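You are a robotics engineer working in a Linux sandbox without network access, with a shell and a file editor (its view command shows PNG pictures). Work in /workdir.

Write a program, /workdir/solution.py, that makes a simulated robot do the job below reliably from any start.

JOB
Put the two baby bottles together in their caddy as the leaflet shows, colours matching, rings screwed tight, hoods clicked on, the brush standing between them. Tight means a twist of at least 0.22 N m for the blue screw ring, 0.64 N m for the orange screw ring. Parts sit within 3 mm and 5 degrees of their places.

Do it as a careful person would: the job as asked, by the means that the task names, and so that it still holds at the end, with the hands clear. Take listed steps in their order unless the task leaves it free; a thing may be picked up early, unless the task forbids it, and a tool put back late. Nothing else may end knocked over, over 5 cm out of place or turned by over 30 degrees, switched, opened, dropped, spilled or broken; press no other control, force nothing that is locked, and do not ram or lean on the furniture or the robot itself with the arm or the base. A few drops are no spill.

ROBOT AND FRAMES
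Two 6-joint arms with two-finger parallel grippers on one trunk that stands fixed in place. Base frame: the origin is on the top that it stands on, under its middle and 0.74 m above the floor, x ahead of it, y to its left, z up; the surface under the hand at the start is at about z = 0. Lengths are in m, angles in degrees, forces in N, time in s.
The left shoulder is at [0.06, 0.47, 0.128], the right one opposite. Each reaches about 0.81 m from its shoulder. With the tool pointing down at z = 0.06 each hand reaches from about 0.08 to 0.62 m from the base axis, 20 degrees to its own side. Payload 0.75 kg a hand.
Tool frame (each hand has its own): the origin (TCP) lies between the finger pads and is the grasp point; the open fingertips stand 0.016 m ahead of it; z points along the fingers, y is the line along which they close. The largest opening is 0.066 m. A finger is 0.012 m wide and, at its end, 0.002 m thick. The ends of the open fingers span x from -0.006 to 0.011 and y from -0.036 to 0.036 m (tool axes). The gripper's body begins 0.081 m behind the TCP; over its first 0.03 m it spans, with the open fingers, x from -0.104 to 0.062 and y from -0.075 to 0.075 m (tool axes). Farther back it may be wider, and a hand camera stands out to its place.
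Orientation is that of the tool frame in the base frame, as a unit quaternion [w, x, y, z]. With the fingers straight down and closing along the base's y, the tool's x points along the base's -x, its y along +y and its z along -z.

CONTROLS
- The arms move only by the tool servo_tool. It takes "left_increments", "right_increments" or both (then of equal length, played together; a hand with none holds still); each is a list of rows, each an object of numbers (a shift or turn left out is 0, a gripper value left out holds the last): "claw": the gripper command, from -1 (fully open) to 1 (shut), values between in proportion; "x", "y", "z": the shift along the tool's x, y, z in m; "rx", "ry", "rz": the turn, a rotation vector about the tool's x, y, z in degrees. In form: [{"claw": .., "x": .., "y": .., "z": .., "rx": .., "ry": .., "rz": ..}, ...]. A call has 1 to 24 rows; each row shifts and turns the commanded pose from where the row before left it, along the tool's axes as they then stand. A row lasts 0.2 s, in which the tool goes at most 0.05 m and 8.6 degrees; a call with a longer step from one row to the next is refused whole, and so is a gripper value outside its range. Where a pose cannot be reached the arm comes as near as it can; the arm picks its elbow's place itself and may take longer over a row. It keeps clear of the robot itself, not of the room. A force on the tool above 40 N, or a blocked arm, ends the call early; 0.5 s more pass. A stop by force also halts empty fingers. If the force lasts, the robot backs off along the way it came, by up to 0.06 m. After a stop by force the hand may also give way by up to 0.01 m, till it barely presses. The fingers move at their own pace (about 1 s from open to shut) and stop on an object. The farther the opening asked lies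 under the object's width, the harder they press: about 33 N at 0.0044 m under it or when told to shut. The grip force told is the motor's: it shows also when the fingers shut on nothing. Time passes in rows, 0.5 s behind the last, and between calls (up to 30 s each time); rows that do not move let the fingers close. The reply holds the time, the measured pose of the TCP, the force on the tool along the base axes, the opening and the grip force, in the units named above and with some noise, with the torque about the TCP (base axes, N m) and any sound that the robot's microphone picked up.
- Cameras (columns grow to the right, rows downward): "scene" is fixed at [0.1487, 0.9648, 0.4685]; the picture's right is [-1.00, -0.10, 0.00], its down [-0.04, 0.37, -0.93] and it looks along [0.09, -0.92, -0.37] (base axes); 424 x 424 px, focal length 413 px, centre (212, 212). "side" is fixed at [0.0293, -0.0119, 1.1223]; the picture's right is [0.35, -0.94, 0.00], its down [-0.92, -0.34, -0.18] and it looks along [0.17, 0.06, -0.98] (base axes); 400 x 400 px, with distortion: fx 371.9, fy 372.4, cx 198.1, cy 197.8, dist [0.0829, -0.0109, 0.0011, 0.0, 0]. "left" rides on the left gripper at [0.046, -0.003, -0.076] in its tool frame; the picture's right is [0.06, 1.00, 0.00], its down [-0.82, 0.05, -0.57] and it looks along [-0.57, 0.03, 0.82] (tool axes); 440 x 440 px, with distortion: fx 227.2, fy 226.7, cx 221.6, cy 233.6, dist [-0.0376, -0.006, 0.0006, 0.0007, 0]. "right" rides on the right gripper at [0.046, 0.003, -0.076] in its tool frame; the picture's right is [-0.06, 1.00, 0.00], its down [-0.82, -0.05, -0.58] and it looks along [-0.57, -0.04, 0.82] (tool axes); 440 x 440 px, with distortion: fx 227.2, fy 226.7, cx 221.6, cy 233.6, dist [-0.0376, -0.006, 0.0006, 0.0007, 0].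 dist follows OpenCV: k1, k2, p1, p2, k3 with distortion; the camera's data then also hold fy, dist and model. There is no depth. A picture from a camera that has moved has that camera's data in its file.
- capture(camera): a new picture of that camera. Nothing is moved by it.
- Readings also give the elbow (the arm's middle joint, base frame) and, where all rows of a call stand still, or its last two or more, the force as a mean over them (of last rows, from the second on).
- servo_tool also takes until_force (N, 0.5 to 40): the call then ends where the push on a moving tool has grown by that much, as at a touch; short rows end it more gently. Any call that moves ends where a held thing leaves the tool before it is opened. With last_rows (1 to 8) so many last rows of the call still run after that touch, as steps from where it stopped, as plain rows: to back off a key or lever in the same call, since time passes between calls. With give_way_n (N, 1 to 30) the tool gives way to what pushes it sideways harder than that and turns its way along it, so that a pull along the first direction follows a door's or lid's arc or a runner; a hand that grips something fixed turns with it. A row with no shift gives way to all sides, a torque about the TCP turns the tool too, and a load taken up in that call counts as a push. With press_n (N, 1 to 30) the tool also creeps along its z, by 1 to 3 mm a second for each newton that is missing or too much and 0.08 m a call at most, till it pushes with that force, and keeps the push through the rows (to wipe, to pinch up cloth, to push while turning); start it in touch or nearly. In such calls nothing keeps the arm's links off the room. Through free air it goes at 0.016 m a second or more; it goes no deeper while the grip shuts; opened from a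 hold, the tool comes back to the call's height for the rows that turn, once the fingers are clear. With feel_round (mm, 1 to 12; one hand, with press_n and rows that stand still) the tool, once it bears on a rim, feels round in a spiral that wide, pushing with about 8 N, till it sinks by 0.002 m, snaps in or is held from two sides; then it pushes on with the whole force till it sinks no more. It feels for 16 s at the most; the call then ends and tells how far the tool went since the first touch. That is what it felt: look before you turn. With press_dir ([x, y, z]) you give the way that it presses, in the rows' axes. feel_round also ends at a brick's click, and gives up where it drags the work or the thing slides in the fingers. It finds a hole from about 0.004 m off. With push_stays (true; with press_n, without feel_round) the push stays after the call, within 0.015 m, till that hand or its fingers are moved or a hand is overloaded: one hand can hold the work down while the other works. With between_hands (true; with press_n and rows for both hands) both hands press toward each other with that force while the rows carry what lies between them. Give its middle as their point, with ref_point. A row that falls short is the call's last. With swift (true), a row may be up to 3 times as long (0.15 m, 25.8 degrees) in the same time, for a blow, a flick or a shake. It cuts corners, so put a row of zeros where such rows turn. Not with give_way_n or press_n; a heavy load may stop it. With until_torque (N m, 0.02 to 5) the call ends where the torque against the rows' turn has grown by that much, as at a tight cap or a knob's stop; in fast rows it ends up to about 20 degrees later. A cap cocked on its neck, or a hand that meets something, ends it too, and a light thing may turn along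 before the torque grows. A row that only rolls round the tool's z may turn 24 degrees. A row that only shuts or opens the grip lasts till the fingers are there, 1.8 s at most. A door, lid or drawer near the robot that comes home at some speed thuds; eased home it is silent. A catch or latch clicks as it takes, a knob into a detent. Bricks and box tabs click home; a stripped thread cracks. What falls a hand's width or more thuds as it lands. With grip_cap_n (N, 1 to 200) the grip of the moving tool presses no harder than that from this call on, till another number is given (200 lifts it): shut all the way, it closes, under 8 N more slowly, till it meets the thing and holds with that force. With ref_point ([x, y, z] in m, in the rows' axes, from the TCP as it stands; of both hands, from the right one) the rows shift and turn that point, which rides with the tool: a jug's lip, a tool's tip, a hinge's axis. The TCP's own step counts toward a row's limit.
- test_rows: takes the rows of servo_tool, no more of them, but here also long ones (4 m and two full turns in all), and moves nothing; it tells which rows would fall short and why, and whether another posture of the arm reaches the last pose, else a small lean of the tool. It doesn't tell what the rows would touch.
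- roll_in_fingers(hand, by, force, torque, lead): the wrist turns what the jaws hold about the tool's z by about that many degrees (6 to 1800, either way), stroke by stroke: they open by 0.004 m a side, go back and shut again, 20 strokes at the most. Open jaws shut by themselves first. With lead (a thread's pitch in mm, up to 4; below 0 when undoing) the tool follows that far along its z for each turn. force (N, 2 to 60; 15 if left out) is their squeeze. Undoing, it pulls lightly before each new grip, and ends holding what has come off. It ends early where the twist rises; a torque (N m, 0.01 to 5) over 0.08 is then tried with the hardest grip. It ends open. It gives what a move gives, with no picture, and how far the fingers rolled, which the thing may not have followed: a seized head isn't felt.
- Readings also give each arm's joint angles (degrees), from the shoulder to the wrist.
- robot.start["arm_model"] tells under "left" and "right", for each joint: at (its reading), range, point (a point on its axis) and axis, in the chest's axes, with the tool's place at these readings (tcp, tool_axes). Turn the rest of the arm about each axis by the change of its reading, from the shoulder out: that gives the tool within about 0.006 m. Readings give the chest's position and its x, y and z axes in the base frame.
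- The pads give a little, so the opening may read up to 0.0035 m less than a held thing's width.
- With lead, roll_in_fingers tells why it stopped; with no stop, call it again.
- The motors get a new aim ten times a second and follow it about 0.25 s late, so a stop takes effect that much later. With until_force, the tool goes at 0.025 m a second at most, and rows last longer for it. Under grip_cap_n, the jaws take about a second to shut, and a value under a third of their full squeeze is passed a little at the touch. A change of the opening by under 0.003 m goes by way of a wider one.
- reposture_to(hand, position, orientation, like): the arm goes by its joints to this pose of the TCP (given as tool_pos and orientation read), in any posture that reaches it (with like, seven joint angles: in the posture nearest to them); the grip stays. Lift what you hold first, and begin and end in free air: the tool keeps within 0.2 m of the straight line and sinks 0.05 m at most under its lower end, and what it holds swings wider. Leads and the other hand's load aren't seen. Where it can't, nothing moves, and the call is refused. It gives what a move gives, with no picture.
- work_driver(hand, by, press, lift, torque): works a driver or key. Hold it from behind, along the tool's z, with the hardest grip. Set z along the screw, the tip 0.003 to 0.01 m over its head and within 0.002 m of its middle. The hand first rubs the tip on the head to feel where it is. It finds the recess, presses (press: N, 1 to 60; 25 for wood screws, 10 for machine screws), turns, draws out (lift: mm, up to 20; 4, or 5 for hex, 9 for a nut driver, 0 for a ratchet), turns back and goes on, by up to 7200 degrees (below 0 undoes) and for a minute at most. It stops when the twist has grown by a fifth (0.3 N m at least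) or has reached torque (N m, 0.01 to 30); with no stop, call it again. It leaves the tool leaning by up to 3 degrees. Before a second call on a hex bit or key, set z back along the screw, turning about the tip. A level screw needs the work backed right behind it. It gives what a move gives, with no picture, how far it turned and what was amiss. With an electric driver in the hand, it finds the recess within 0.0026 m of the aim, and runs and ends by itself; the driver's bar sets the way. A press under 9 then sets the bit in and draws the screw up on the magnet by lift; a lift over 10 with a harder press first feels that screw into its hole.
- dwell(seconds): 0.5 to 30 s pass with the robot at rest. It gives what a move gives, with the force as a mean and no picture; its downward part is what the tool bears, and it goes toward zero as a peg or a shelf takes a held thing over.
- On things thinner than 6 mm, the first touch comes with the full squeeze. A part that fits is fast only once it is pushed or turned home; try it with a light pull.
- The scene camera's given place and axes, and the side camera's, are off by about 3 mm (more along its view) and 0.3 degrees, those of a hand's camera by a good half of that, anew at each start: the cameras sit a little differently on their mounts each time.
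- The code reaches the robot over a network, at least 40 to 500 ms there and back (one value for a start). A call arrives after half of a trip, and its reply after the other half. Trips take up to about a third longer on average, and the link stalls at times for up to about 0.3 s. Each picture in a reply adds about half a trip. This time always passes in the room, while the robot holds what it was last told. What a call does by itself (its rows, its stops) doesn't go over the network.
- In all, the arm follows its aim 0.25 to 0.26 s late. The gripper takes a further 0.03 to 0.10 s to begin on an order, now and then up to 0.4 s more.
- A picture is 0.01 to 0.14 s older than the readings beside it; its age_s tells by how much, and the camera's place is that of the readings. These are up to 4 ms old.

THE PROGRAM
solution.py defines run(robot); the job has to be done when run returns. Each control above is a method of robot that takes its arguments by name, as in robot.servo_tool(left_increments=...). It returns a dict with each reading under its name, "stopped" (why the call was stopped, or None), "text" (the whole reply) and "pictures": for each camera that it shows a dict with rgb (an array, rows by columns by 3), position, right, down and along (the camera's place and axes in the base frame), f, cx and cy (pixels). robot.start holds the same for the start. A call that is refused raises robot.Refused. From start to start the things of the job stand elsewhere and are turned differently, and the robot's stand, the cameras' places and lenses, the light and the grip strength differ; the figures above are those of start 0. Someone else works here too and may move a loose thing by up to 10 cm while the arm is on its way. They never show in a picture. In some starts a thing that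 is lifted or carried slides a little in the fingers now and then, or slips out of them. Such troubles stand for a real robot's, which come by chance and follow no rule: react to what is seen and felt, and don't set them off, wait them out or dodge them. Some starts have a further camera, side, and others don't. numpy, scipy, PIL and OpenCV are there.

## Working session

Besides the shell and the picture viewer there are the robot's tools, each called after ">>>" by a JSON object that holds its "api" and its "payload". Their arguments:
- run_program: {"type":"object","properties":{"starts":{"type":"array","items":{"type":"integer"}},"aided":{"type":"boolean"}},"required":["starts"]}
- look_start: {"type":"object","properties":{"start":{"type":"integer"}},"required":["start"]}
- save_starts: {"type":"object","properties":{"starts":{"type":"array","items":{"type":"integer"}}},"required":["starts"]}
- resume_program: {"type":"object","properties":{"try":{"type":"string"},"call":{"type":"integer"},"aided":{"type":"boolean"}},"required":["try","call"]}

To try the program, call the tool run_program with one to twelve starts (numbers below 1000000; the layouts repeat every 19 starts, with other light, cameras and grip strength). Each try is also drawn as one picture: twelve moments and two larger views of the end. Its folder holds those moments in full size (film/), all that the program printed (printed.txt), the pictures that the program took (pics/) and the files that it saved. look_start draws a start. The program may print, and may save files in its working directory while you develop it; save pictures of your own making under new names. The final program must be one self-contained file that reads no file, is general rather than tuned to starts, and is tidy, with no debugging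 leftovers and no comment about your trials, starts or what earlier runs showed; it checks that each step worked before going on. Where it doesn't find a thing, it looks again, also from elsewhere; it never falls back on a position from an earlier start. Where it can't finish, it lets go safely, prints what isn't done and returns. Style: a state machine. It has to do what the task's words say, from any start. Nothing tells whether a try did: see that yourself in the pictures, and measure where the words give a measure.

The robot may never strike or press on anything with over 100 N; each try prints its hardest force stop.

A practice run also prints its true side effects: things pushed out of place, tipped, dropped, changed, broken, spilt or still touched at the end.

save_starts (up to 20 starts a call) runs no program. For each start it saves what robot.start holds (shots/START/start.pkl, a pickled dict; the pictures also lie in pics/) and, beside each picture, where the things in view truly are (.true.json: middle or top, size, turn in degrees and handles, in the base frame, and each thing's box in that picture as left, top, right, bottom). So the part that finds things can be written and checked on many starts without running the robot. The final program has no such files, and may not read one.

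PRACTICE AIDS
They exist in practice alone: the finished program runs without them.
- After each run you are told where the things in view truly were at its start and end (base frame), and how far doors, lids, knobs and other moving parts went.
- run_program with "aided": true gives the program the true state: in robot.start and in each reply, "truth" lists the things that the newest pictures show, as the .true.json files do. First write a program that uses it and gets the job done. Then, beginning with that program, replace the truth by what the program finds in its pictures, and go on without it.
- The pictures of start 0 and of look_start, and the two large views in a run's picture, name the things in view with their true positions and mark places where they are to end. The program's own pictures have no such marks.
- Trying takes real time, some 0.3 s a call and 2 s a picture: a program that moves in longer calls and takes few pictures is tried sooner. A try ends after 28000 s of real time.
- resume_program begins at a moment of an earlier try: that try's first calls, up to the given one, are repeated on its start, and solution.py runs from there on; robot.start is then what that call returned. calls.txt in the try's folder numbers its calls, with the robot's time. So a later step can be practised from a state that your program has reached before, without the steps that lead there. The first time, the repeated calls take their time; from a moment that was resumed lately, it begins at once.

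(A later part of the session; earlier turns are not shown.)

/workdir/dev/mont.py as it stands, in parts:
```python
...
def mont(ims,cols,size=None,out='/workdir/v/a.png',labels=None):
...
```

>>> {"api": "run_program", "payload": {"starts": [212,213,214,215,216,217,218,219,220,221,222,223]}}

```text
start 212: the program ran to its end; ended at 924 s after 504 calls; force stops 0; side effects: none; picture: runs/042_start212/film.png
truly, at the start (base frame, m): bottle caddy middle [0.286, -0.03, 0.015], turned -93.0 degrees; blue feeding bottle middle [0.439, 0.164, 0.059], turned -121.0 degrees; green vent tube middle [0.18, -0.098, 0.038], turned -32.0 degrees; bottle teat middle [0.165, 0.27, 0.022], turned -8.0 degrees; orange feeding bottle middle [0.263, -0.201, 0.059], turned -102.0 degrees; green vent tube middle [0.459, 0.262, 0.038], turned -149.0 degrees; bottle teat middle [0.059, -0.156, 0.022], turned -17.0 degrees; teat brush middle [0.435, -0.053, 0.082], turned -95.0 degrees; blue screw ring middle [0.268, 0.217, 0.014], turned -39.0 degrees; blue bottle hood middle [0.373, 0.303, 0.025], turned 73.0 degrees; orange screw ring middle [0.192, -0.297, 0.014], turned -83.0 degrees; orange bottle hood middle [0.412, -0.293, 0.025], turned -61.0 degrees; drip stand middle [0.435, -0.053, 0.035], turned -95.0 degrees; leaflet middle [0.607, -0.031, 0.133], turned -90.0 degrees
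truly, at the end (base frame, m): bottle caddy middle [0.286, -0.03, 0.015], turned -93.0 degrees; blue feeding bottle middle [0.29, 0.037, 0.067], turned 130.0 degrees; green vent tube middle [0.282, -0.098, 0.102], turned 129.0 degrees; bottle teat middle [0.29, 0.037, 0.157], turned -76.0 degrees; orange feeding bottle middle [0.282, -0.098, 0.067], turned 83.0 degrees; green vent tube middle [0.29, 0.037, 0.102], turned 97.0 degrees; bottle teat middle [0.282, -0.099, 0.157], turned 128.0 degrees; teat brush middle [0.286, -0.031, 0.084], turned -64.0 degrees; blue screw ring middle [0.29, 0.037, 0.129], turned 70.0 degrees; blue bottle hood middle [0.29, 0.037, 0.16], turned 132.0 degrees; orange screw ring middle [0.282, -0.098, 0.129], turned -83.0 degrees; orange bottle hood middle [0.282, -0.098, 0.16], turned -40.0 degrees
The job is done.

start 213: the program ran to its end; ended at 866 s after 470 calls; force stops 0; side effects: none; picture: runs/042_start213/film.png
truly, at the start (base frame, m): bottle caddy middle [0.285, 0.024, 0.015], turned -93.0 degrees; blue feeding bottle middle [0.299, 0.198, 0.059], turned -102.0 degrees; green vent tube middle [0.463, -0.106, 0.038], turned -1.0 degrees; bottle teat middle [0.037, 0.219, 0.022], turned -26.0 degrees; orange feeding bottle middle [0.386, -0.073, 0.059], turned -89.0 degrees; green vent tube middle [0.197, 0.199, 0.038], turned 178.0 degrees; bottle teat middle [0.355, -0.256, 0.022], turned -4.0 degrees; teat brush middle [0.44, 0.107, 0.082], turned -93.0 degrees; blue screw ring middle [0.268, 0.338, 0.014], turned -58.0 degrees; blue bottle hood middle [0.414, 0.251, 0.025], turned 97.0 degrees; orange screw ring middle [0.2, -0.188, 0.014], turned 125.0 degrees; orange bottle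 hood middle [0.308, -0.134, 0.025], turned 87.0 degrees; drip stand middle [0.44, 0.107, 0.035], turned -93.0 degrees; leaflet middle [0.614, 0.054, 0.133], turned -86.0 degrees
truly, at the end (base frame, m): bottle caddy middle [0.285, 0.025, 0.015], turned -93.0 degrees; blue feeding bottle middle [0.288, 0.092, 0.067], turned 162.0 degrees; bottle teat middle [0.288, 0.092, 0.157], turned -31.0 degrees; orange feeding bottle middle [0.282, -0.043, 0.067], turned -154.0 degrees; green vent tube middle [0.288, 0.092, 0.102], turned 97.0 degrees; bottle teat middle [0.282, -0.043, 0.157], turned -72.0 degrees; teat brush middle [0.285, 0.025, 0.084], turned -152.0 degrees; blue screw ring middle [0.288, 0.092, 0.129], turned 31.0 degrees; blue bottle hood middle [0.288, 0.092, 0.16], turned 56.0 degrees; orange screw ring middle [0.282, -0.043, 0.129], turned -175.0 degrees; orange bottle hood middle [0.282, -0.043, 0.16], turned 76.0 degrees
The job is done.

start 214: the program ran to its end; ended at 835 s after 483 calls; force stops 0; side effects: none; picture: runs/042_start214/film.png
truly, at the start (base frame, m): bottle caddy middle [0.217, -0.097, 0.015], turned -93.0 degrees; blue feeding bottle middle [0.338, 0.093, 0.059], turned -110.0 degrees; green vent tube middle [0.255, 0.065, 0.038], turned 74.0 degrees; bottle teat middle [0.247, 0.197, 0.022], turned -96.0 degrees; orange feeding bottle middle [0.4, -0.301, 0.059], turned -61.0 degrees; green vent tube middle [0.328, 0.005, 0.038], turned -89.0 degrees; bottle teat middle [0.032, -0.229, 0.022], turned -122.0 degrees; teat brush middle [0.382, -0.162, 0.082], turned -77.0 degrees; blue screw ring middle [0.152, 0.206, 0.014], turned 95.0 degrees; blue bottle hood middle [0.385, 0.202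, 0.025], turned 163.0 degrees; orange screw ring middle [0.181, -0.335, 0.014], turned 61.0 degrees; orange bottle hood middle [0.299, -0.333, 0.025], turned -41.0 degrees; drip stand middle [0.382, -0.162, 0.035], turned -77.0 degrees; leaflet middle [0.544, -0.026, 0.133], turned -90.0 degrees
truly, at the end (base frame, m): bottle caddy middle [0.218, -0.096, 0.015], turned -93.0 degrees; blue feeding bottle middle [0.222, -0.029, 0.067], turned 156.0 degrees; green vent tube middle [0.222, -0.029, 0.102], turned 10.0 degrees; bottle teat middle [0.222, -0.029, 0.157], turned -106.0 degrees; orange feeding bottle middle [0.214, -0.164, 0.067], turned -119.0 degrees; green vent tube middle [0.214, -0.164, 0.102], turned -57.0 degrees; bottle teat middle [0.215, -0.163, 0.157], turned 124.0 degrees; teat brush middle [0.218, -0.097, 0.084], turned -108.0 degrees; blue screw ring middle [0.222, -0.029, 0.129], turned 73.0 degrees; blue bottle hood middle [0.222, -0.029, 0.16], turned 157.0 degrees; orange screw ring middle [0.214, -0.164, 0.129], turned 93.0 degrees; orange bottle hood middle [0.214, -0.164, 0.16], turned -8.0 degrees; drip stand middle [0.382, -0.162, 0.035], turned -77.0 degrees; mug middle [0.59, -0.65, 0.048], turned -82.0 degrees
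grasp: the fingers did not close on the blue ring
The job is done.

start 215: the program ran to its end; ended at 990 s after 553 calls; force stops 0; side effects: none; picture: runs/042_start215/film.png
truly, at the start (base frame, m): bottle caddy middle [0.181, -0.005, 0.015], turned -94.0 degrees; blue feeding bottle middle [0.357, 0.148, 0.059], turned -53.0 degrees; green vent tube middle [0.291, -0.082, 0.05], turned 176.0 degrees; bottle teat middle [0.089, 0.027, 0.022], turned -89.0 degrees; orange feeding bottle middle [0.239, -0.182, 0.059], turned 47.0 degrees; green vent tube middle [0.401, 0.007, 0.038], turned 124.0 degrees; bottle teat middle [0.343, -0.208, 0.022], turned 172.0 degrees; teat brush middle [0.293, 0.001, 0.082], turned -76.0 degrees; blue screw ring middle [0.112, 0.293, 0.014], turned 99.0 degrees; blue bottle hood middle [0.376, 0.243, 0.025], turned 30.0 degrees; orange screw ring middle [0.172, -0.311, 0.014], turned 77.0 degrees; orange bottle hood middle [0.31, -0.303, 0.025], turned 113.0 degrees; drip stand middle [0.293, 0.001, 0.035], turned -76.0 degrees; leaflet middle [0.523, -0.026, 0.133], turned -92.0 degrees
truly, at the end (base frame, m): bottle caddy middle [0.181, -0.006, 0.015], turned -95.0 degrees; blue feeding bottle middle [0.187, 0.062, 0.067], turned -153.0 degrees; green vent tube middle [0.176, -0.073, 0.102], turned -23.0 degrees; bottle teat middle [0.187, 0.061, 0.157], turned -156.0 degrees; orange feeding bottle middle [0.176, -0.073, 0.067], turned -155.0 degrees; bottle teat middle [0.176, -0.073, 0.157], turned -11.0 degrees; teat brush middle [0.182, -0.005, 0.084], turned -45.0 degrees; blue screw ring middle [0.187, 0.062, 0.129], turned -47.0 degrees; blue bottle hood middle [0.187, 0.062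, 0.16], turned 0.0 degrees; orange screw ring middle [0.176, -0.073, 0.129], turned 59.0 degrees; orange bottle hood middle [0.176, -0.073, 0.16], turned 132.0 degrees; mug middle [0.54, -0.55, 0.048], turned -82.0 degrees
The job is done.

start 216: the program ran to its end; ended at 785 s after 486 calls; force stops 0; side effects: none; picture: runs/042_start216/film.png
truly, at the start (base frame, m): bottle caddy middle [0.23, 0.031, 0.015], turned -90.0 degrees; blue feeding bottle middle [0.305, 0.217, 0.059], turned -100.0 degrees; green vent tube middle [0.301, 0.114, 0.014], turned 46.0 degrees; bottle teat middle [0.381, 0.307, 0.022], turned -85.0 degrees; orange feeding bottle middle [0.32, -0.088, 0.059], turned -97.0 degrees; green vent tube middle [0.109, 0.222, 0.038], turned -92.0 degrees; bottle teat middle [0.355, -0.197, 0.022], turned 9.0 degrees; teat brush middle [0.364, 0.048, 0.082], turned -104.0 degrees; blue screw ring middle [0.152, 0.322, 0.014], turned 100.0 degrees; blue bottle hood middle [0.274, 0.365, 0.025], turned 101.0 degrees; orange screw ring middle [0.121, -0.14, 0.014], turned -57.0 degrees; orange bottle hood middle [0.276, -0.247, 0.025], turned 104.0 degrees; drip stand middle [0.364, 0.048, 0.035], turned -104.0 degrees; leaflet middle [0.564, 0.101, 0.133], turned -88.0 degrees
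truly, at the end (base frame, m): bottle caddy middle [0.228, 0.031, 0.015], turned -90.0 degrees; blue feeding bottle middle [0.229, 0.098, 0.067], turned 172.0 degrees; green vent tube middle [0.227, -0.038, 0.102], turned 84.0 degrees; bottle teat middle [0.229, 0.098, 0.157], turned 159.0 degrees; orange feeding bottle middle [0.228, -0.038, 0.067], turned 178.0 degrees; green vent tube middle [0.229, 0.098, 0.102], turned -114.0 degrees; bottle teat middle [0.228, -0.038, 0.157], turned -59.0 degrees; teat brush middle [0.229, 0.031, 0.084], turned -148.0 degrees; blue screw ring middle [0.229, 0.098, 0.129], turned -43.0 degrees; blue bottle hood middle [0.229, 0.098, 0.16], turned 129.0 degrees; orange screw ring middle [0.228, -0.038, 0.129], turned 32.0 degrees; orange bottle hood middle [0.228, -0.038, 0.16], turned 101.0 degrees; mug middle [0.59, -0.5, 0.048], turned -82.0 degrees
carry: left arm: stopped in row 6 (left hand): the held thing left the tool
The job is done.

start 217: the program ran to its end; ended at 732 s after 446 calls; force stops 0; side effects: none; picture: runs/042_start217/film.png
truly, at the start (base frame, m): bottle caddy middle [0.271, -0.022, 0.015], turned -89.0 degrees; blue feeding bottle middle [0.379, 0.062, 0.059], turned -118.0 degrees; green vent tube middle [0.41, -0.03, 0.05], turned 34.0 degrees; bottle teat middle [0.125, 0.213, 0.022], turned -92.0 degrees; orange feeding bottle middle [0.443, -0.237, 0.059], turned -118.0 degrees; green vent tube middle [0.459, 0.181, 0.038], turned 5.0 degrees; bottle teat middle [0.42, -0.343, 0.022], turned 27.0 degrees; teat brush middle [0.424, -0.1, 0.082], turned -106.0 degrees; blue screw ring middle [0.282, 0.153, 0.014], turned 79.0 degrees; blue bottle hood middle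 [0.238, 0.243, 0.025], turned 101.0 degrees; orange screw ring middle [0.222, -0.225, 0.014], turned -43.0 degrees; orange bottle hood middle [0.297, -0.327, 0.025], turned 75.0 degrees; drip stand middle [0.424, -0.1, 0.035], turned -106.0 degrees; leaflet middle [0.617, -0.001, 0.133], turned -92.0 degrees
truly, at the end (base frame, m): bottle caddy middle [0.271, -0.022, 0.015], turned -90.0 degrees; blue feeding bottle middle [0.27, 0.046, 0.067], turned 144.0 degrees; green vent tube middle [0.272, -0.089, 0.102], turned -81.0 degrees; bottle teat middle [0.27, 0.046, 0.157], turned -174.0 degrees; orange feeding bottle middle [0.271, -0.089, 0.067], turned -171.0 degrees; green vent tube middle [0.27, 0.046, 0.102], turned -105.0 degrees; bottle teat middle [0.272, -0.09, 0.157], turned -27.0 degrees; teat brush middle [0.272, -0.022, 0.084], turned -61.0 degrees; blue screw ring middle [0.27, 0.046, 0.129], turned -171.0 degrees; blue bottle hood middle [0.27, 0.046, 0.16], turned 100.0 degrees; orange screw ring middle [0.271, -0.089, 0.129], turned 50.0 degrees; orange bottle hood middle [0.271, -0.089, 0.16], turned 95.0 degrees
The job is done.

start 218: the program ran to its end; ended at 757 s after 456 calls; force stops 0; side effects: none; picture: runs/042_start218/film.png
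truly, at the start (base frame, m): bottle caddy middle [0.24, -0.01, 0.015], turned -80.0 degrees; blue feeding bottle middle [0.406, 0.189, 0.059], turned 21.0 degrees; green vent tube middle [0.413, 0.072, 0.038], turned 176.0 degrees; bottle teat middle [0.219, 0.158, 0.022], turned -133.0 degrees; orange feeding bottle middle [0.358, -0.195, 0.059], turned -50.0 degrees; green vent tube middle [0.119, -0.273, 0.038], turned 164.0 degrees; bottle teat middle [0.017, -0.139, 0.022], turned -78.0 degrees; teat brush middle [0.355, 0.0, 0.082], turned -90.0 degrees; blue screw ring middle [0.125, 0.191, 0.014], turned -43.0 degrees; blue bottle hood middle [0.302, 0.315, 0.025], turned 59.0 degrees; orange screw ring middle [0.203, -0.304, 0.014], turned -31.0 degrees; orange bottle hood middle [0.299, -0.311, 0.025], turned 113.0 degrees; drip stand middle [0.355, 0.0, 0.035], turned -90.0 degrees; leaflet middle [0.581, 0.052, 0.133], turned -90.0 degrees
truly, at the end (base frame, m): bottle caddy middle [0.239, -0.009, 0.015], turned -80.0 degrees; blue feeding bottle middle [0.227, 0.057, 0.067], turned -89.0 degrees; green vent tube middle [0.226, 0.058, 0.102], turned 63.0 degrees; bottle teat middle [0.227, 0.058, 0.157], turned 144.0 degrees; orange feeding bottle middle [0.251, -0.075, 0.067], turned -122.0 degrees; green vent tube middle [0.252, -0.075, 0.102], turned 63.0 degrees; bottle teat middle [0.252, -0.075, 0.157], turned 135.0 degrees; teat brush middle [0.239, -0.009, 0.084], turned -43.0 degrees; blue screw ring middle [0.227, 0.057, 0.129], turned 65.0 degrees; blue bottle hood middle [0.227, 0.057, 0.16], turned 25.0 degrees; orange screw ring middle [0.251, -0.075, 0.129], turned 44.0 degrees; orange bottle hood middle [0.251, -0.075, 0.16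], turned 133.0 degrees; mug middle [0.59, -0.55, 0.048], turned -82.0 degrees
The job is done.

start 219: the program ran to its end; ended at 776 s after 459 calls; force stops 0; side effects: none; picture: runs/042_start219/film.png
truly, at the start (base frame, m): bottle caddy middle [0.229, -0.048, 0.015], turned -96.0 degrees; blue feeding bottle middle [0.412, 0.124, 0.059], turned -78.0 degrees; green vent tube middle [0.39, -0.309, 0.038], turned 7.0 degrees; bottle teat middle [0.286, 0.145, 0.022], turned 3.0 degrees; orange feeding bottle middle [0.276, -0.221, 0.059], turned 69.0 degrees; green vent tube middle [0.409, -0.139, 0.038], turned -36.0 degrees; bottle teat middle [0.113, -0.123, 0.022], turned 93.0 degrees; teat brush middle [0.389, -0.037, 0.082], turned -92.0 degrees; blue screw ring middle [0.078, 0.132, 0.014], turned -76.0 degrees; blue bottle hood middle [0.242, 0.249, 0.025], turned 78.0 degrees; orange screw ring middle [0.144, -0.336, 0.014], turned 171.0 degrees; orange bottle hood middle [0.243, -0.363, 0.025], turned 39.0 degrees; drip stand middle [0.389, -0.037, 0.035], turned -92.0 degrees; leaflet middle [0.577, -0.039, 0.133], turned -88.0 degrees
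truly, at the end (base frame, m): bottle caddy middle [0.229, -0.047, 0.015], turned -96.0 degrees; blue feeding bottle middle [0.236, 0.02, 0.067], turned 169.0 degrees; green vent tube middle [0.222, -0.115, 0.102], turned -51.0 degrees; bottle teat middle [0.236, 0.02, 0.157], turned -78.0 degrees; orange feeding bottle middle [0.222, -0.114, 0.067], turned -6.0 degrees; green vent tube middle [0.237, 0.021, 0.102], turned -116.0 degrees; bottle teat middle [0.222, -0.114, 0.157], turned -12.0 degrees; teat brush middle [0.229, -0.046, 0.084], turned -46.0 degrees; blue screw ring middle [0.236, 0.02, 0.129], turned 62.0 degrees; blue bottle hood middle [0.236, 0.02, 0.16], turned 123.0 degrees; orange screw ring middle [0.222, -0.114, 0.129], turned 153.0 degrees; orange bottle hood middle [0.222, -0.114, 0.16], turned 58.0 degrees; mug middle [0.59, -0.6, 0.048], turned -82.0 degrees
The job is done.

start 220: the program ran to its end; ended at 807 s after 472 calls; force stops 0; side effects: none; picture: runs/042_start220/film.png
truly, at the start (base frame, m): bottle caddy middle [0.251, -0.027, 0.015], turned -96.0 degrees; blue feeding bottle middle [0.433, 0.15, 0.059], turned -100.0 degrees; green vent tube middle [0.462, -0.097, 0.038], turned -104.0 degrees; bottle teat middle [0.287, 0.248, 0.022], turned -28.0 degrees; orange feeding bottle middle [0.379, -0.249, 0.059], turned -144.0 degrees; green vent tube middle [0.391, -0.159, 0.038], turned -149.0 degrees; bottle teat middle [0.103, -0.263, 0.022], turned -163.0 degrees; teat brush middle [0.366, -0.019, 0.082], turned -93.0 degrees; blue screw ring middle [0.344, 0.159, 0.014], turned 113.0 degrees; blue bottle hood middle [0.406, 0.274, 0.025], turned -169.0 degrees; orange screw ring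 middle [0.251, -0.277, 0.014], turned -158.0 degrees; orange bottle hood middle [0.439, -0.351, 0.025], turned 87.0 degrees; drip stand middle [0.366, -0.019, 0.035], turned -93.0 degrees; leaflet middle [0.626, -0.077, 0.133], turned -89.0 degrees
truly, at the end (base frame, m): bottle caddy middle [0.251, -0.028, 0.015], turned -96.0 degrees; blue feeding bottle middle [0.258, 0.041, 0.067], turned 157.0 degrees; bottle teat middle [0.258, 0.041, 0.157], turned -121.0 degrees; orange feeding bottle middle [0.243, -0.096, 0.067], turned 146.0 degrees; green vent tube middle [0.243, -0.096, 0.102], turned 136.0 degrees; bottle teat middle [0.243, -0.096, 0.157], turned 86.0 degrees; teat brush middle [0.251, -0.028, 0.084], turned -47.0 degrees; blue screw ring middle [0.258, 0.041, 0.129], turned -149.0 degrees; blue bottle hood middle [0.258, 0.041, 0.16], turned 160.0 degrees; orange screw ring middle [0.243, -0.096, 0.129], turned -40.0 degrees; orange bottle hood middle [0.243, -0.096, 0.16], turned 134.0 degrees
The job is done.

start 221: the program ran to its end; ended at 898 s after 503 calls; force stops 0; side effects: none; picture: runs/042_start221/film.png
truly, at the start (base frame, m): bottle caddy middle [0.29, 0.03, 0.015], turned -101.0 degrees; blue feeding bottle middle [0.427, 0.146, 0.059], turned -104.0 degrees; green vent tube middle [0.309, -0.204, 0.038], turned -13.0 degrees; bottle teat middle [0.113, 0.144, 0.022], turned -93.0 degrees; orange feeding bottle middle [0.408, -0.18, 0.059], turned -128.0 degrees; green vent tube middle [0.441, 0.051, 0.014], turned -166.0 degrees; bottle teat middle [0.322, -0.286, 0.022], turned -174.0 degrees; teat brush middle [0.427, -0.018, 0.082], turned -74.0 degrees; blue screw ring middle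 [0.257, 0.221, 0.014], turned 14.0 degrees; blue bottle hood middle [0.283, 0.321, 0.025], turned -37.0 degrees; orange screw ring middle [0.156, -0.214, 0.014], turned 98.0 degrees; orange bottle hood middle [0.246, -0.299, 0.025], turned 102.0 degrees; drip stand middle [0.427, -0.018, 0.035], turned -74.0 degrees; leaflet middle [0.611, 0.002, 0.133], turned -89.0 degrees
truly, at the end (base frame, m): bottle caddy middle [0.29, 0.03, 0.015], turned -101.0 degrees; blue feeding bottle middle [0.303, 0.096, 0.067], turned 160.0 degrees; green vent tube middle [0.276, -0.036, 0.102], turned -86.0 degrees; bottle teat middle [0.303, 0.096, 0.157], turned -158.0 degrees; orange feeding bottle middle [0.276, -0.037, 0.067], turned 172.0 degrees; green vent tube middle [0.303, 0.096, 0.102], turned -153.0 degrees; bottle teat middle [0.276, -0.036, 0.157], turned 95.0 degrees; teat brush middle [0.289, 0.029, 0.084], turned -42.0 degrees; blue screw ring middle [0.303, 0.096, 0.129], turned 138.0 degrees; blue bottle hood middle [0.303, 0.096, 0.16], turned -43.0 degrees; orange screw ring middle [0.276, -0.037, 0.129], turned -178.0 degrees; orange bottle hood middle [0.276, -0.037, 0.16], turned 70.0 degrees
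grasp: the fingers did not close on the orange ring
The job is done.

start 222: the program ran to its end; ended at 760 s after 449 calls; force stops 0; side effects: none; picture: runs/042_start222/film.png
truly, at the start (base frame, m): bottle caddy middle [0.185, 0.028, 0.015], turned -91.0 degrees; blue feeding bottle middle [0.335, 0.236, 0.059], turned 74.0 degrees; green vent tube middle [0.347, 0.346, 0.038], turned 140.0 degrees; bottle teat middle [0.138, 0.199, 0.022], turned -152.0 degrees; orange feeding bottle middle [0.297, -0.119, 0.059], turned -119.0 degrees; green vent tube middle [0.073, -0.091, 0.038], turned 180.0 degrees; bottle teat middle [0.184, -0.354, 0.022], turned -5.0 degrees; teat brush middle [0.317, 0.09, 0.082], turned -95.0 degrees; blue screw ring middle [0.058, 0.231, 0.014], turned -79.0 degrees; blue bottle hood middle [0.243, 0.382, 0.025], turned 96.0 degrees; orange screw ring middle [0.128, -0.204, 0.014], turned -154.0 degrees; orange bottle hood middle [0.291, -0.25, 0.025], turned 61.0 degrees; drip stand middle [0.317, 0.09, 0.035], turned -95.0 degrees; leaflet middle [0.499, -0.041, 0.133], turned -100.0 degrees
truly, at the end (base frame, m): bottle caddy middle [0.184, 0.029, 0.015], turned -91.0 degrees; blue feeding bottle middle [0.184, 0.096, 0.067], turned -42.0 degrees; green vent tube middle [0.184, 0.097, 0.102], turned 10.0 degrees; bottle teat middle [0.184, 0.096, 0.157], turned 124.0 degrees; orange feeding bottle middle [0.183, -0.039, 0.067], turned 164.0 degrees; green vent tube middle [0.184, -0.038, 0.102], turned 76.0 degrees; bottle teat middle [0.184, -0.039, 0.157], turned 40.0 degrees; teat brush middle [0.184, 0.029, 0.084], turned -124.0 degrees; blue screw ring middle [0.184, 0.096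, 0.129], turned 54.0 degrees; blue bottle hood middle [0.184, 0.096, 0.16], turned 64.0 degrees; orange screw ring middle [0.183, -0.039, 0.129], turned -64.0 degrees; orange bottle hood middle [0.183, -0.039, 0.16], turned 70.0 degrees; mug middle [0.54, -0.5, 0.048], turned -82.0 degrees
The job is done.

start 223: the program ran to its end; ended at 954 s after 482 calls; force stops 0; side effects: none; picture: runs/042_start223/film.png
truly, at the start (base frame, m): bottle caddy middle [0.223, -0.056, 0.015], turned -86.0 degrees; blue feeding bottle middle [0.372, 0.142, 0.059], turned -71.0 degrees; green vent tube middle [0.358, -0.092, 0.05], turned 154.0 degrees; bottle teat middle [0.17, 0.135, 0.022], turned -66.0 degrees; orange feeding bottle middle [0.426, -0.239, 0.059], turned -24.0 degrees; green vent tube middle [0.257, 0.15, 0.038], turned 70.0 degrees; bottle teat middle [0.112, -0.046, 0.022], turned -5.0 degrees; teat brush middle [0.359, -0.007, 0.082], turned -69.0 degrees; blue screw ring middle [0.171, 0.223, 0.014], turned 81.0 degrees; blue bottle hood middle [0.262, 0.246, 0.025], turned 55.0 degrees; orange screw ring middle [0.325, -0.257, 0.014], turned 122.0 degrees; orange bottle hood middle [0.339, -0.378, 0.025], turned 46.0 degrees; drip stand middle [0.359, -0.007, 0.035], turned -69.0 degrees; leaflet middle [0.584, -0.036, 0.133], turned -91.0 degrees
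truly, at the end (base frame, m): bottle caddy middle [0.222, -0.058, 0.015], turned -86.0 degrees; blue feeding bottle middle [0.218, 0.009, 0.067], turned -169.0 degrees; green vent tube middle [0.227, -0.125, 0.102], turned 76.0 degrees; bottle teat middle [0.217, 0.009, 0.157], turned -119.0 degrees; orange feeding bottle middle [0.227, -0.125, 0.067], turned -84.0 degrees; green vent tube middle [0.218, 0.009, 0.102], turned -29.0 degrees; bottle teat middle [0.227, -0.125, 0.157], turned -113.0 degrees; teat brush middle [0.222, -0.058, 0.084], turned -39.0 degrees; blue screw ring middle [0.218, 0.009, 0.129], turned -177.0 degrees; blue bottle hood middle [0.218, 0.009, 0.16], turned 71.0 degrees; orange screw ring middle [0.227, -0.125, 0.129], turned -121.0 degrees; orange bottle hood middle [0.227, -0.125, 0.16], turned 80.0 degrees; mug middle [0.59, -0.6, 0.048], turned -82.0 degrees
The job is done.
```

```bash
cd /workdir; for s in 213 215 220 216 214 221; do echo "== $s: $(ls runs/042_start$s/pics/*.png | wc -l)"; done; ls runs/042_start214/pics/*.png | xargs -n1 basename | sed 's/.png//;s/_left/l/;s/_right/r/' | tr '\n' ' '
cat > dev/t73.py <<'E'
import sys,glob,cv2,os,numpy as np
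from mont import mont
ims=[];lab=[]
cols,size=int(sys.argv[1]),int(sys.argv[2])
for a in sys.argv[3:]:
    run,sel=a.split(':'); P=sorted(p for p in glob.glob(f'/workdir/runs/{run}/pics/*.png') if not os.path.basename(p).startswith('000'))
    for i in eval(sel):
        ims.append(cv2.imread(P[i])[::-1,::-1,::-1]); lab.append(f'{run[-3:]} {i} '+os.path.basename(P[i])[:5])
mont(ims,cols,size,labels=lab)
E
cd dev; python t73.py 8 180 '042_start213:range(29,45,2)' '042_start215:range(29,45,2)' '042_start220:range(29,45,2)'; cp ../v/a.png ../v/tubes.png; python t73.py 8 180 '042_start214:range(52,68)' '042_start221:range(58,74)'; cp ../v/a.png ../v/rings.png
```

```text
== 213: 87
== 215: 94
== 220: 90
== 216: 97
== 214: 96
== 221: 96
000l 000r 000_scene 000_side 007l 010l 012l 015l 017l 020l 023l 025l 030r 033r 035r 038r 040r 043r 046r 048r 054l 059l 064l 067l 077l 080l 085r 089r 094r 096r 108r 110r 115l 121l 125l 128l 142l 145l 150r 155r 160r 162r 172r 174r 179l 185l 190l 192l 202l 204l 208r 212r 216r 218r 229r 231r 235l 239l 245l 248l 250l 252l 254l 256l 259l 261l 263l 267l 272l 276l 286l 289l 359r 362r 366r 370r 380r 382r 456l 459l 464l 466l 474l 476l 479r 484r 490r 492r 504r 506r 509r 512r 516r 519r 533r 535r 
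```

View /workdir/v/tubes.png

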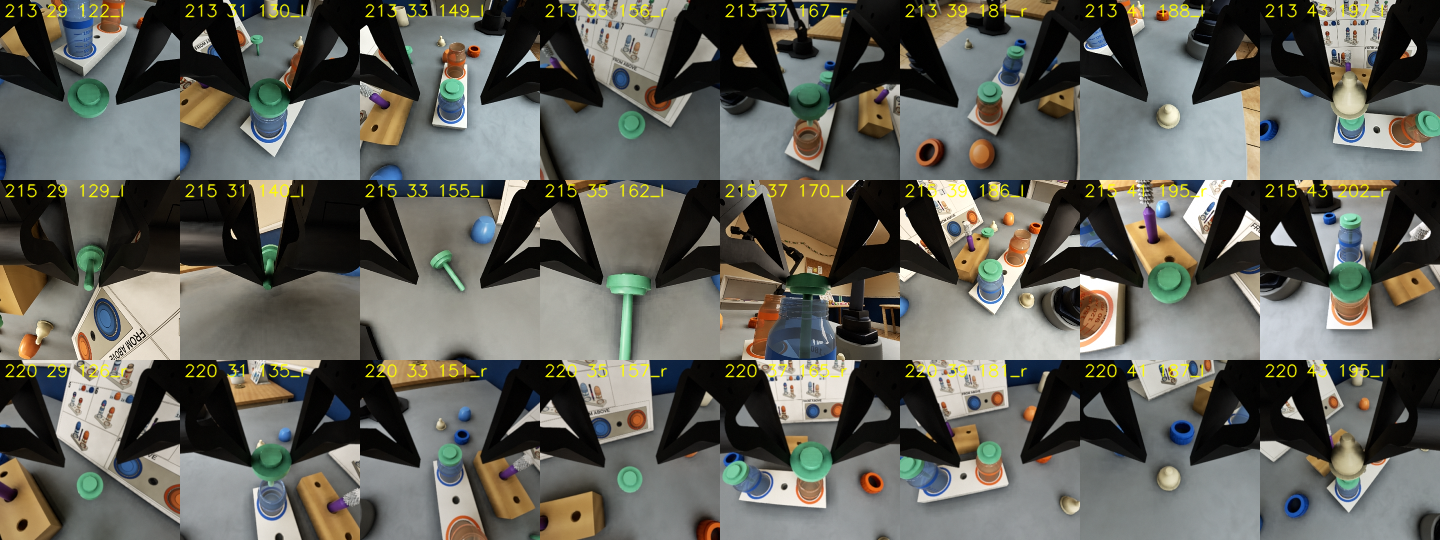

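View /workdir/v/rings.png

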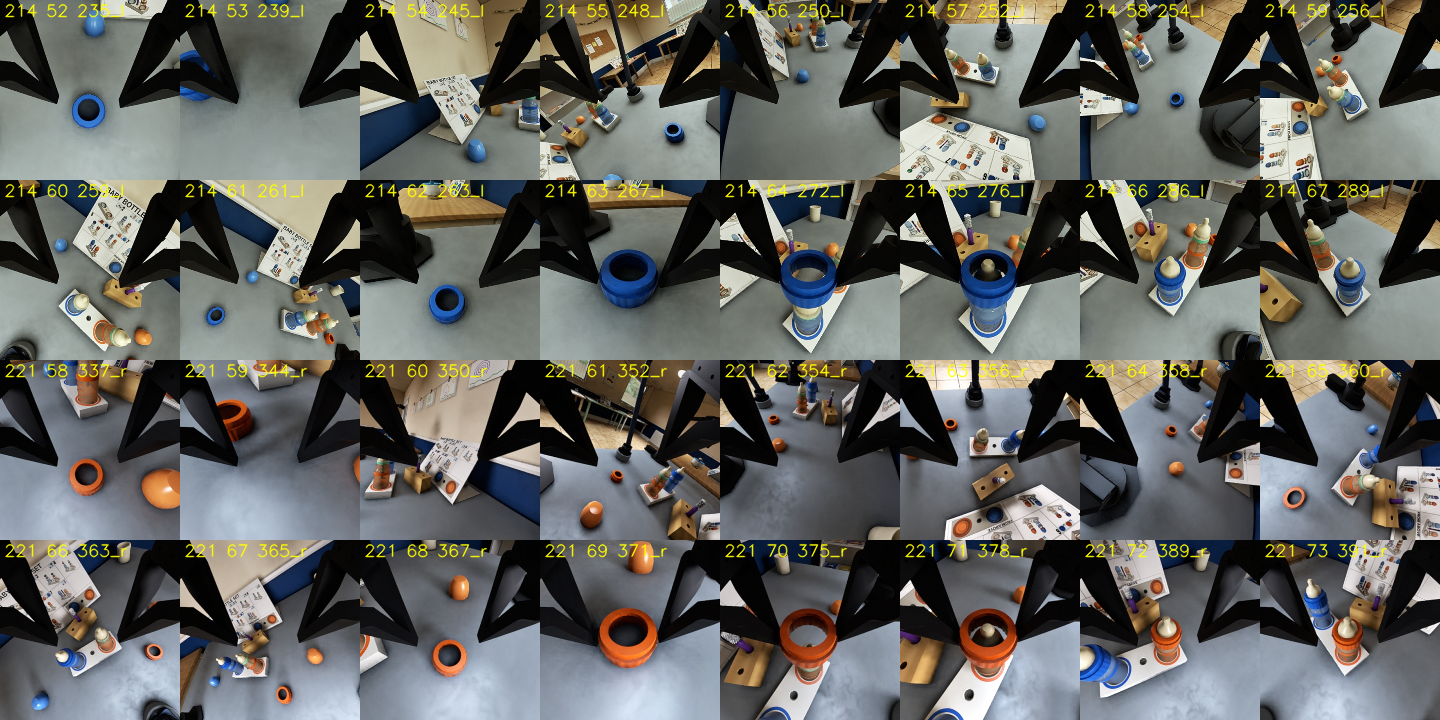

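```bash
cd /workdir; ls runs/042_start216/pics/*.png | xargs -n1 basename | grep -v ^000 | sed 's/.png//;s/_left/l/;s/_right/r/' | awk '{printf "%d:%s ",NR-1,$0}'; echo; md5sum solution.py keep/v2.py runs/042_start223/solution.py; grep -n "open(\|imwrite\|pickle\|truth\|savez\|start [0-9]" solution.py; grep -n "^import\|^from\|print(" solution.py
cd dev; python - <<'E'
import glob,os,subprocess
P=sorted(p for p in glob.glob('/workdir/runs/042_start216/pics/*.png') if not os.path.basename(p).startswith('000'))
n=[int(os.path.basename(p)[:3]) for p in P]
i=next(i for i in range(17,len(n)-8) if n[i+7]-n[i]<=19)
print(i); subprocess.run(['python','t73.py','8','180',f'042_start216:range({i-4},{i+12})'])
E
```

```text
0:007l 1:010l 2:012l 3:015l 4:017l 5:020l 6:023l 7:025l 8:030r 9:033r 10:035r 11:038r 12:040r 13:043r 14:046r 15:048r 16:054l 17:057l 18:065l 19:067l 20:070l 21:072l 22:075l 23:077l 24:080l 25:082l 26:086l 27:089l 28:094l 29:096l 30:109l 31:111l 32:116r 33:121r 34:125r 35:127r 36:138r 37:140r 38:145l 39:148l 40:153l 41:155l 42:166l 43:168l 44:174l 45:177l 46:184l 47:186l 48:201l 49:203l 50:206l 51:211l 52:216l 53:218l 54:230l 55:232l 56:237r 57:240r 58:244r 59:246r 60:260r 61:262r 62:266l 63:269l 64:273l 65:276l 66:283l 67:293l 68:295l 69:359r 70:362r 71:366r 72:369r 73:376r 74:378r 75:463l 76:466l 77:470l 78:472l 79:479l 80:481l 81:485r 82:488r 83:492r 84:494r 85:504r 86:506r 87:511l 88:517l 89:521l 90:523l 91:534l 92:536l 
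ec98f12b856a9f368a7fc1ddce09412c  solution.py
ec98f12b856a9f368a7fc1ddce09412c  keep/v2.py
ec98f12b856a9f368a7fc1ddce09412c  runs/042_start223/solution.py
7:import collections
8:import functools
9:import itertools
11:import cv2
12:import numpy as np
13:from scipy.optimize import least_squares
14:from scipy.spatial.transform import Rotation
1806:                print(f"{state.__name__}: {trouble}")
1812:        print("Not done: " + ", ".join(left) if left else "The job is done.")
18
```

View /workdir/v/a.png

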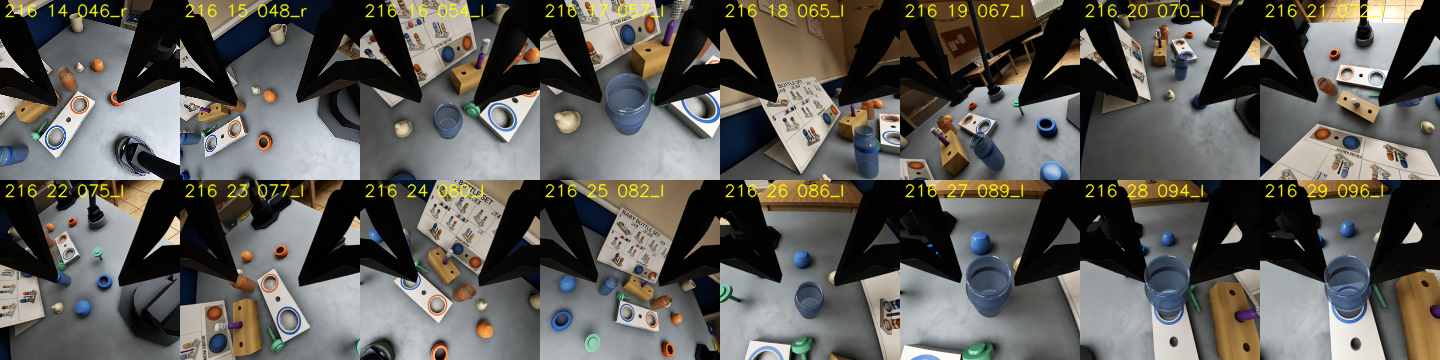

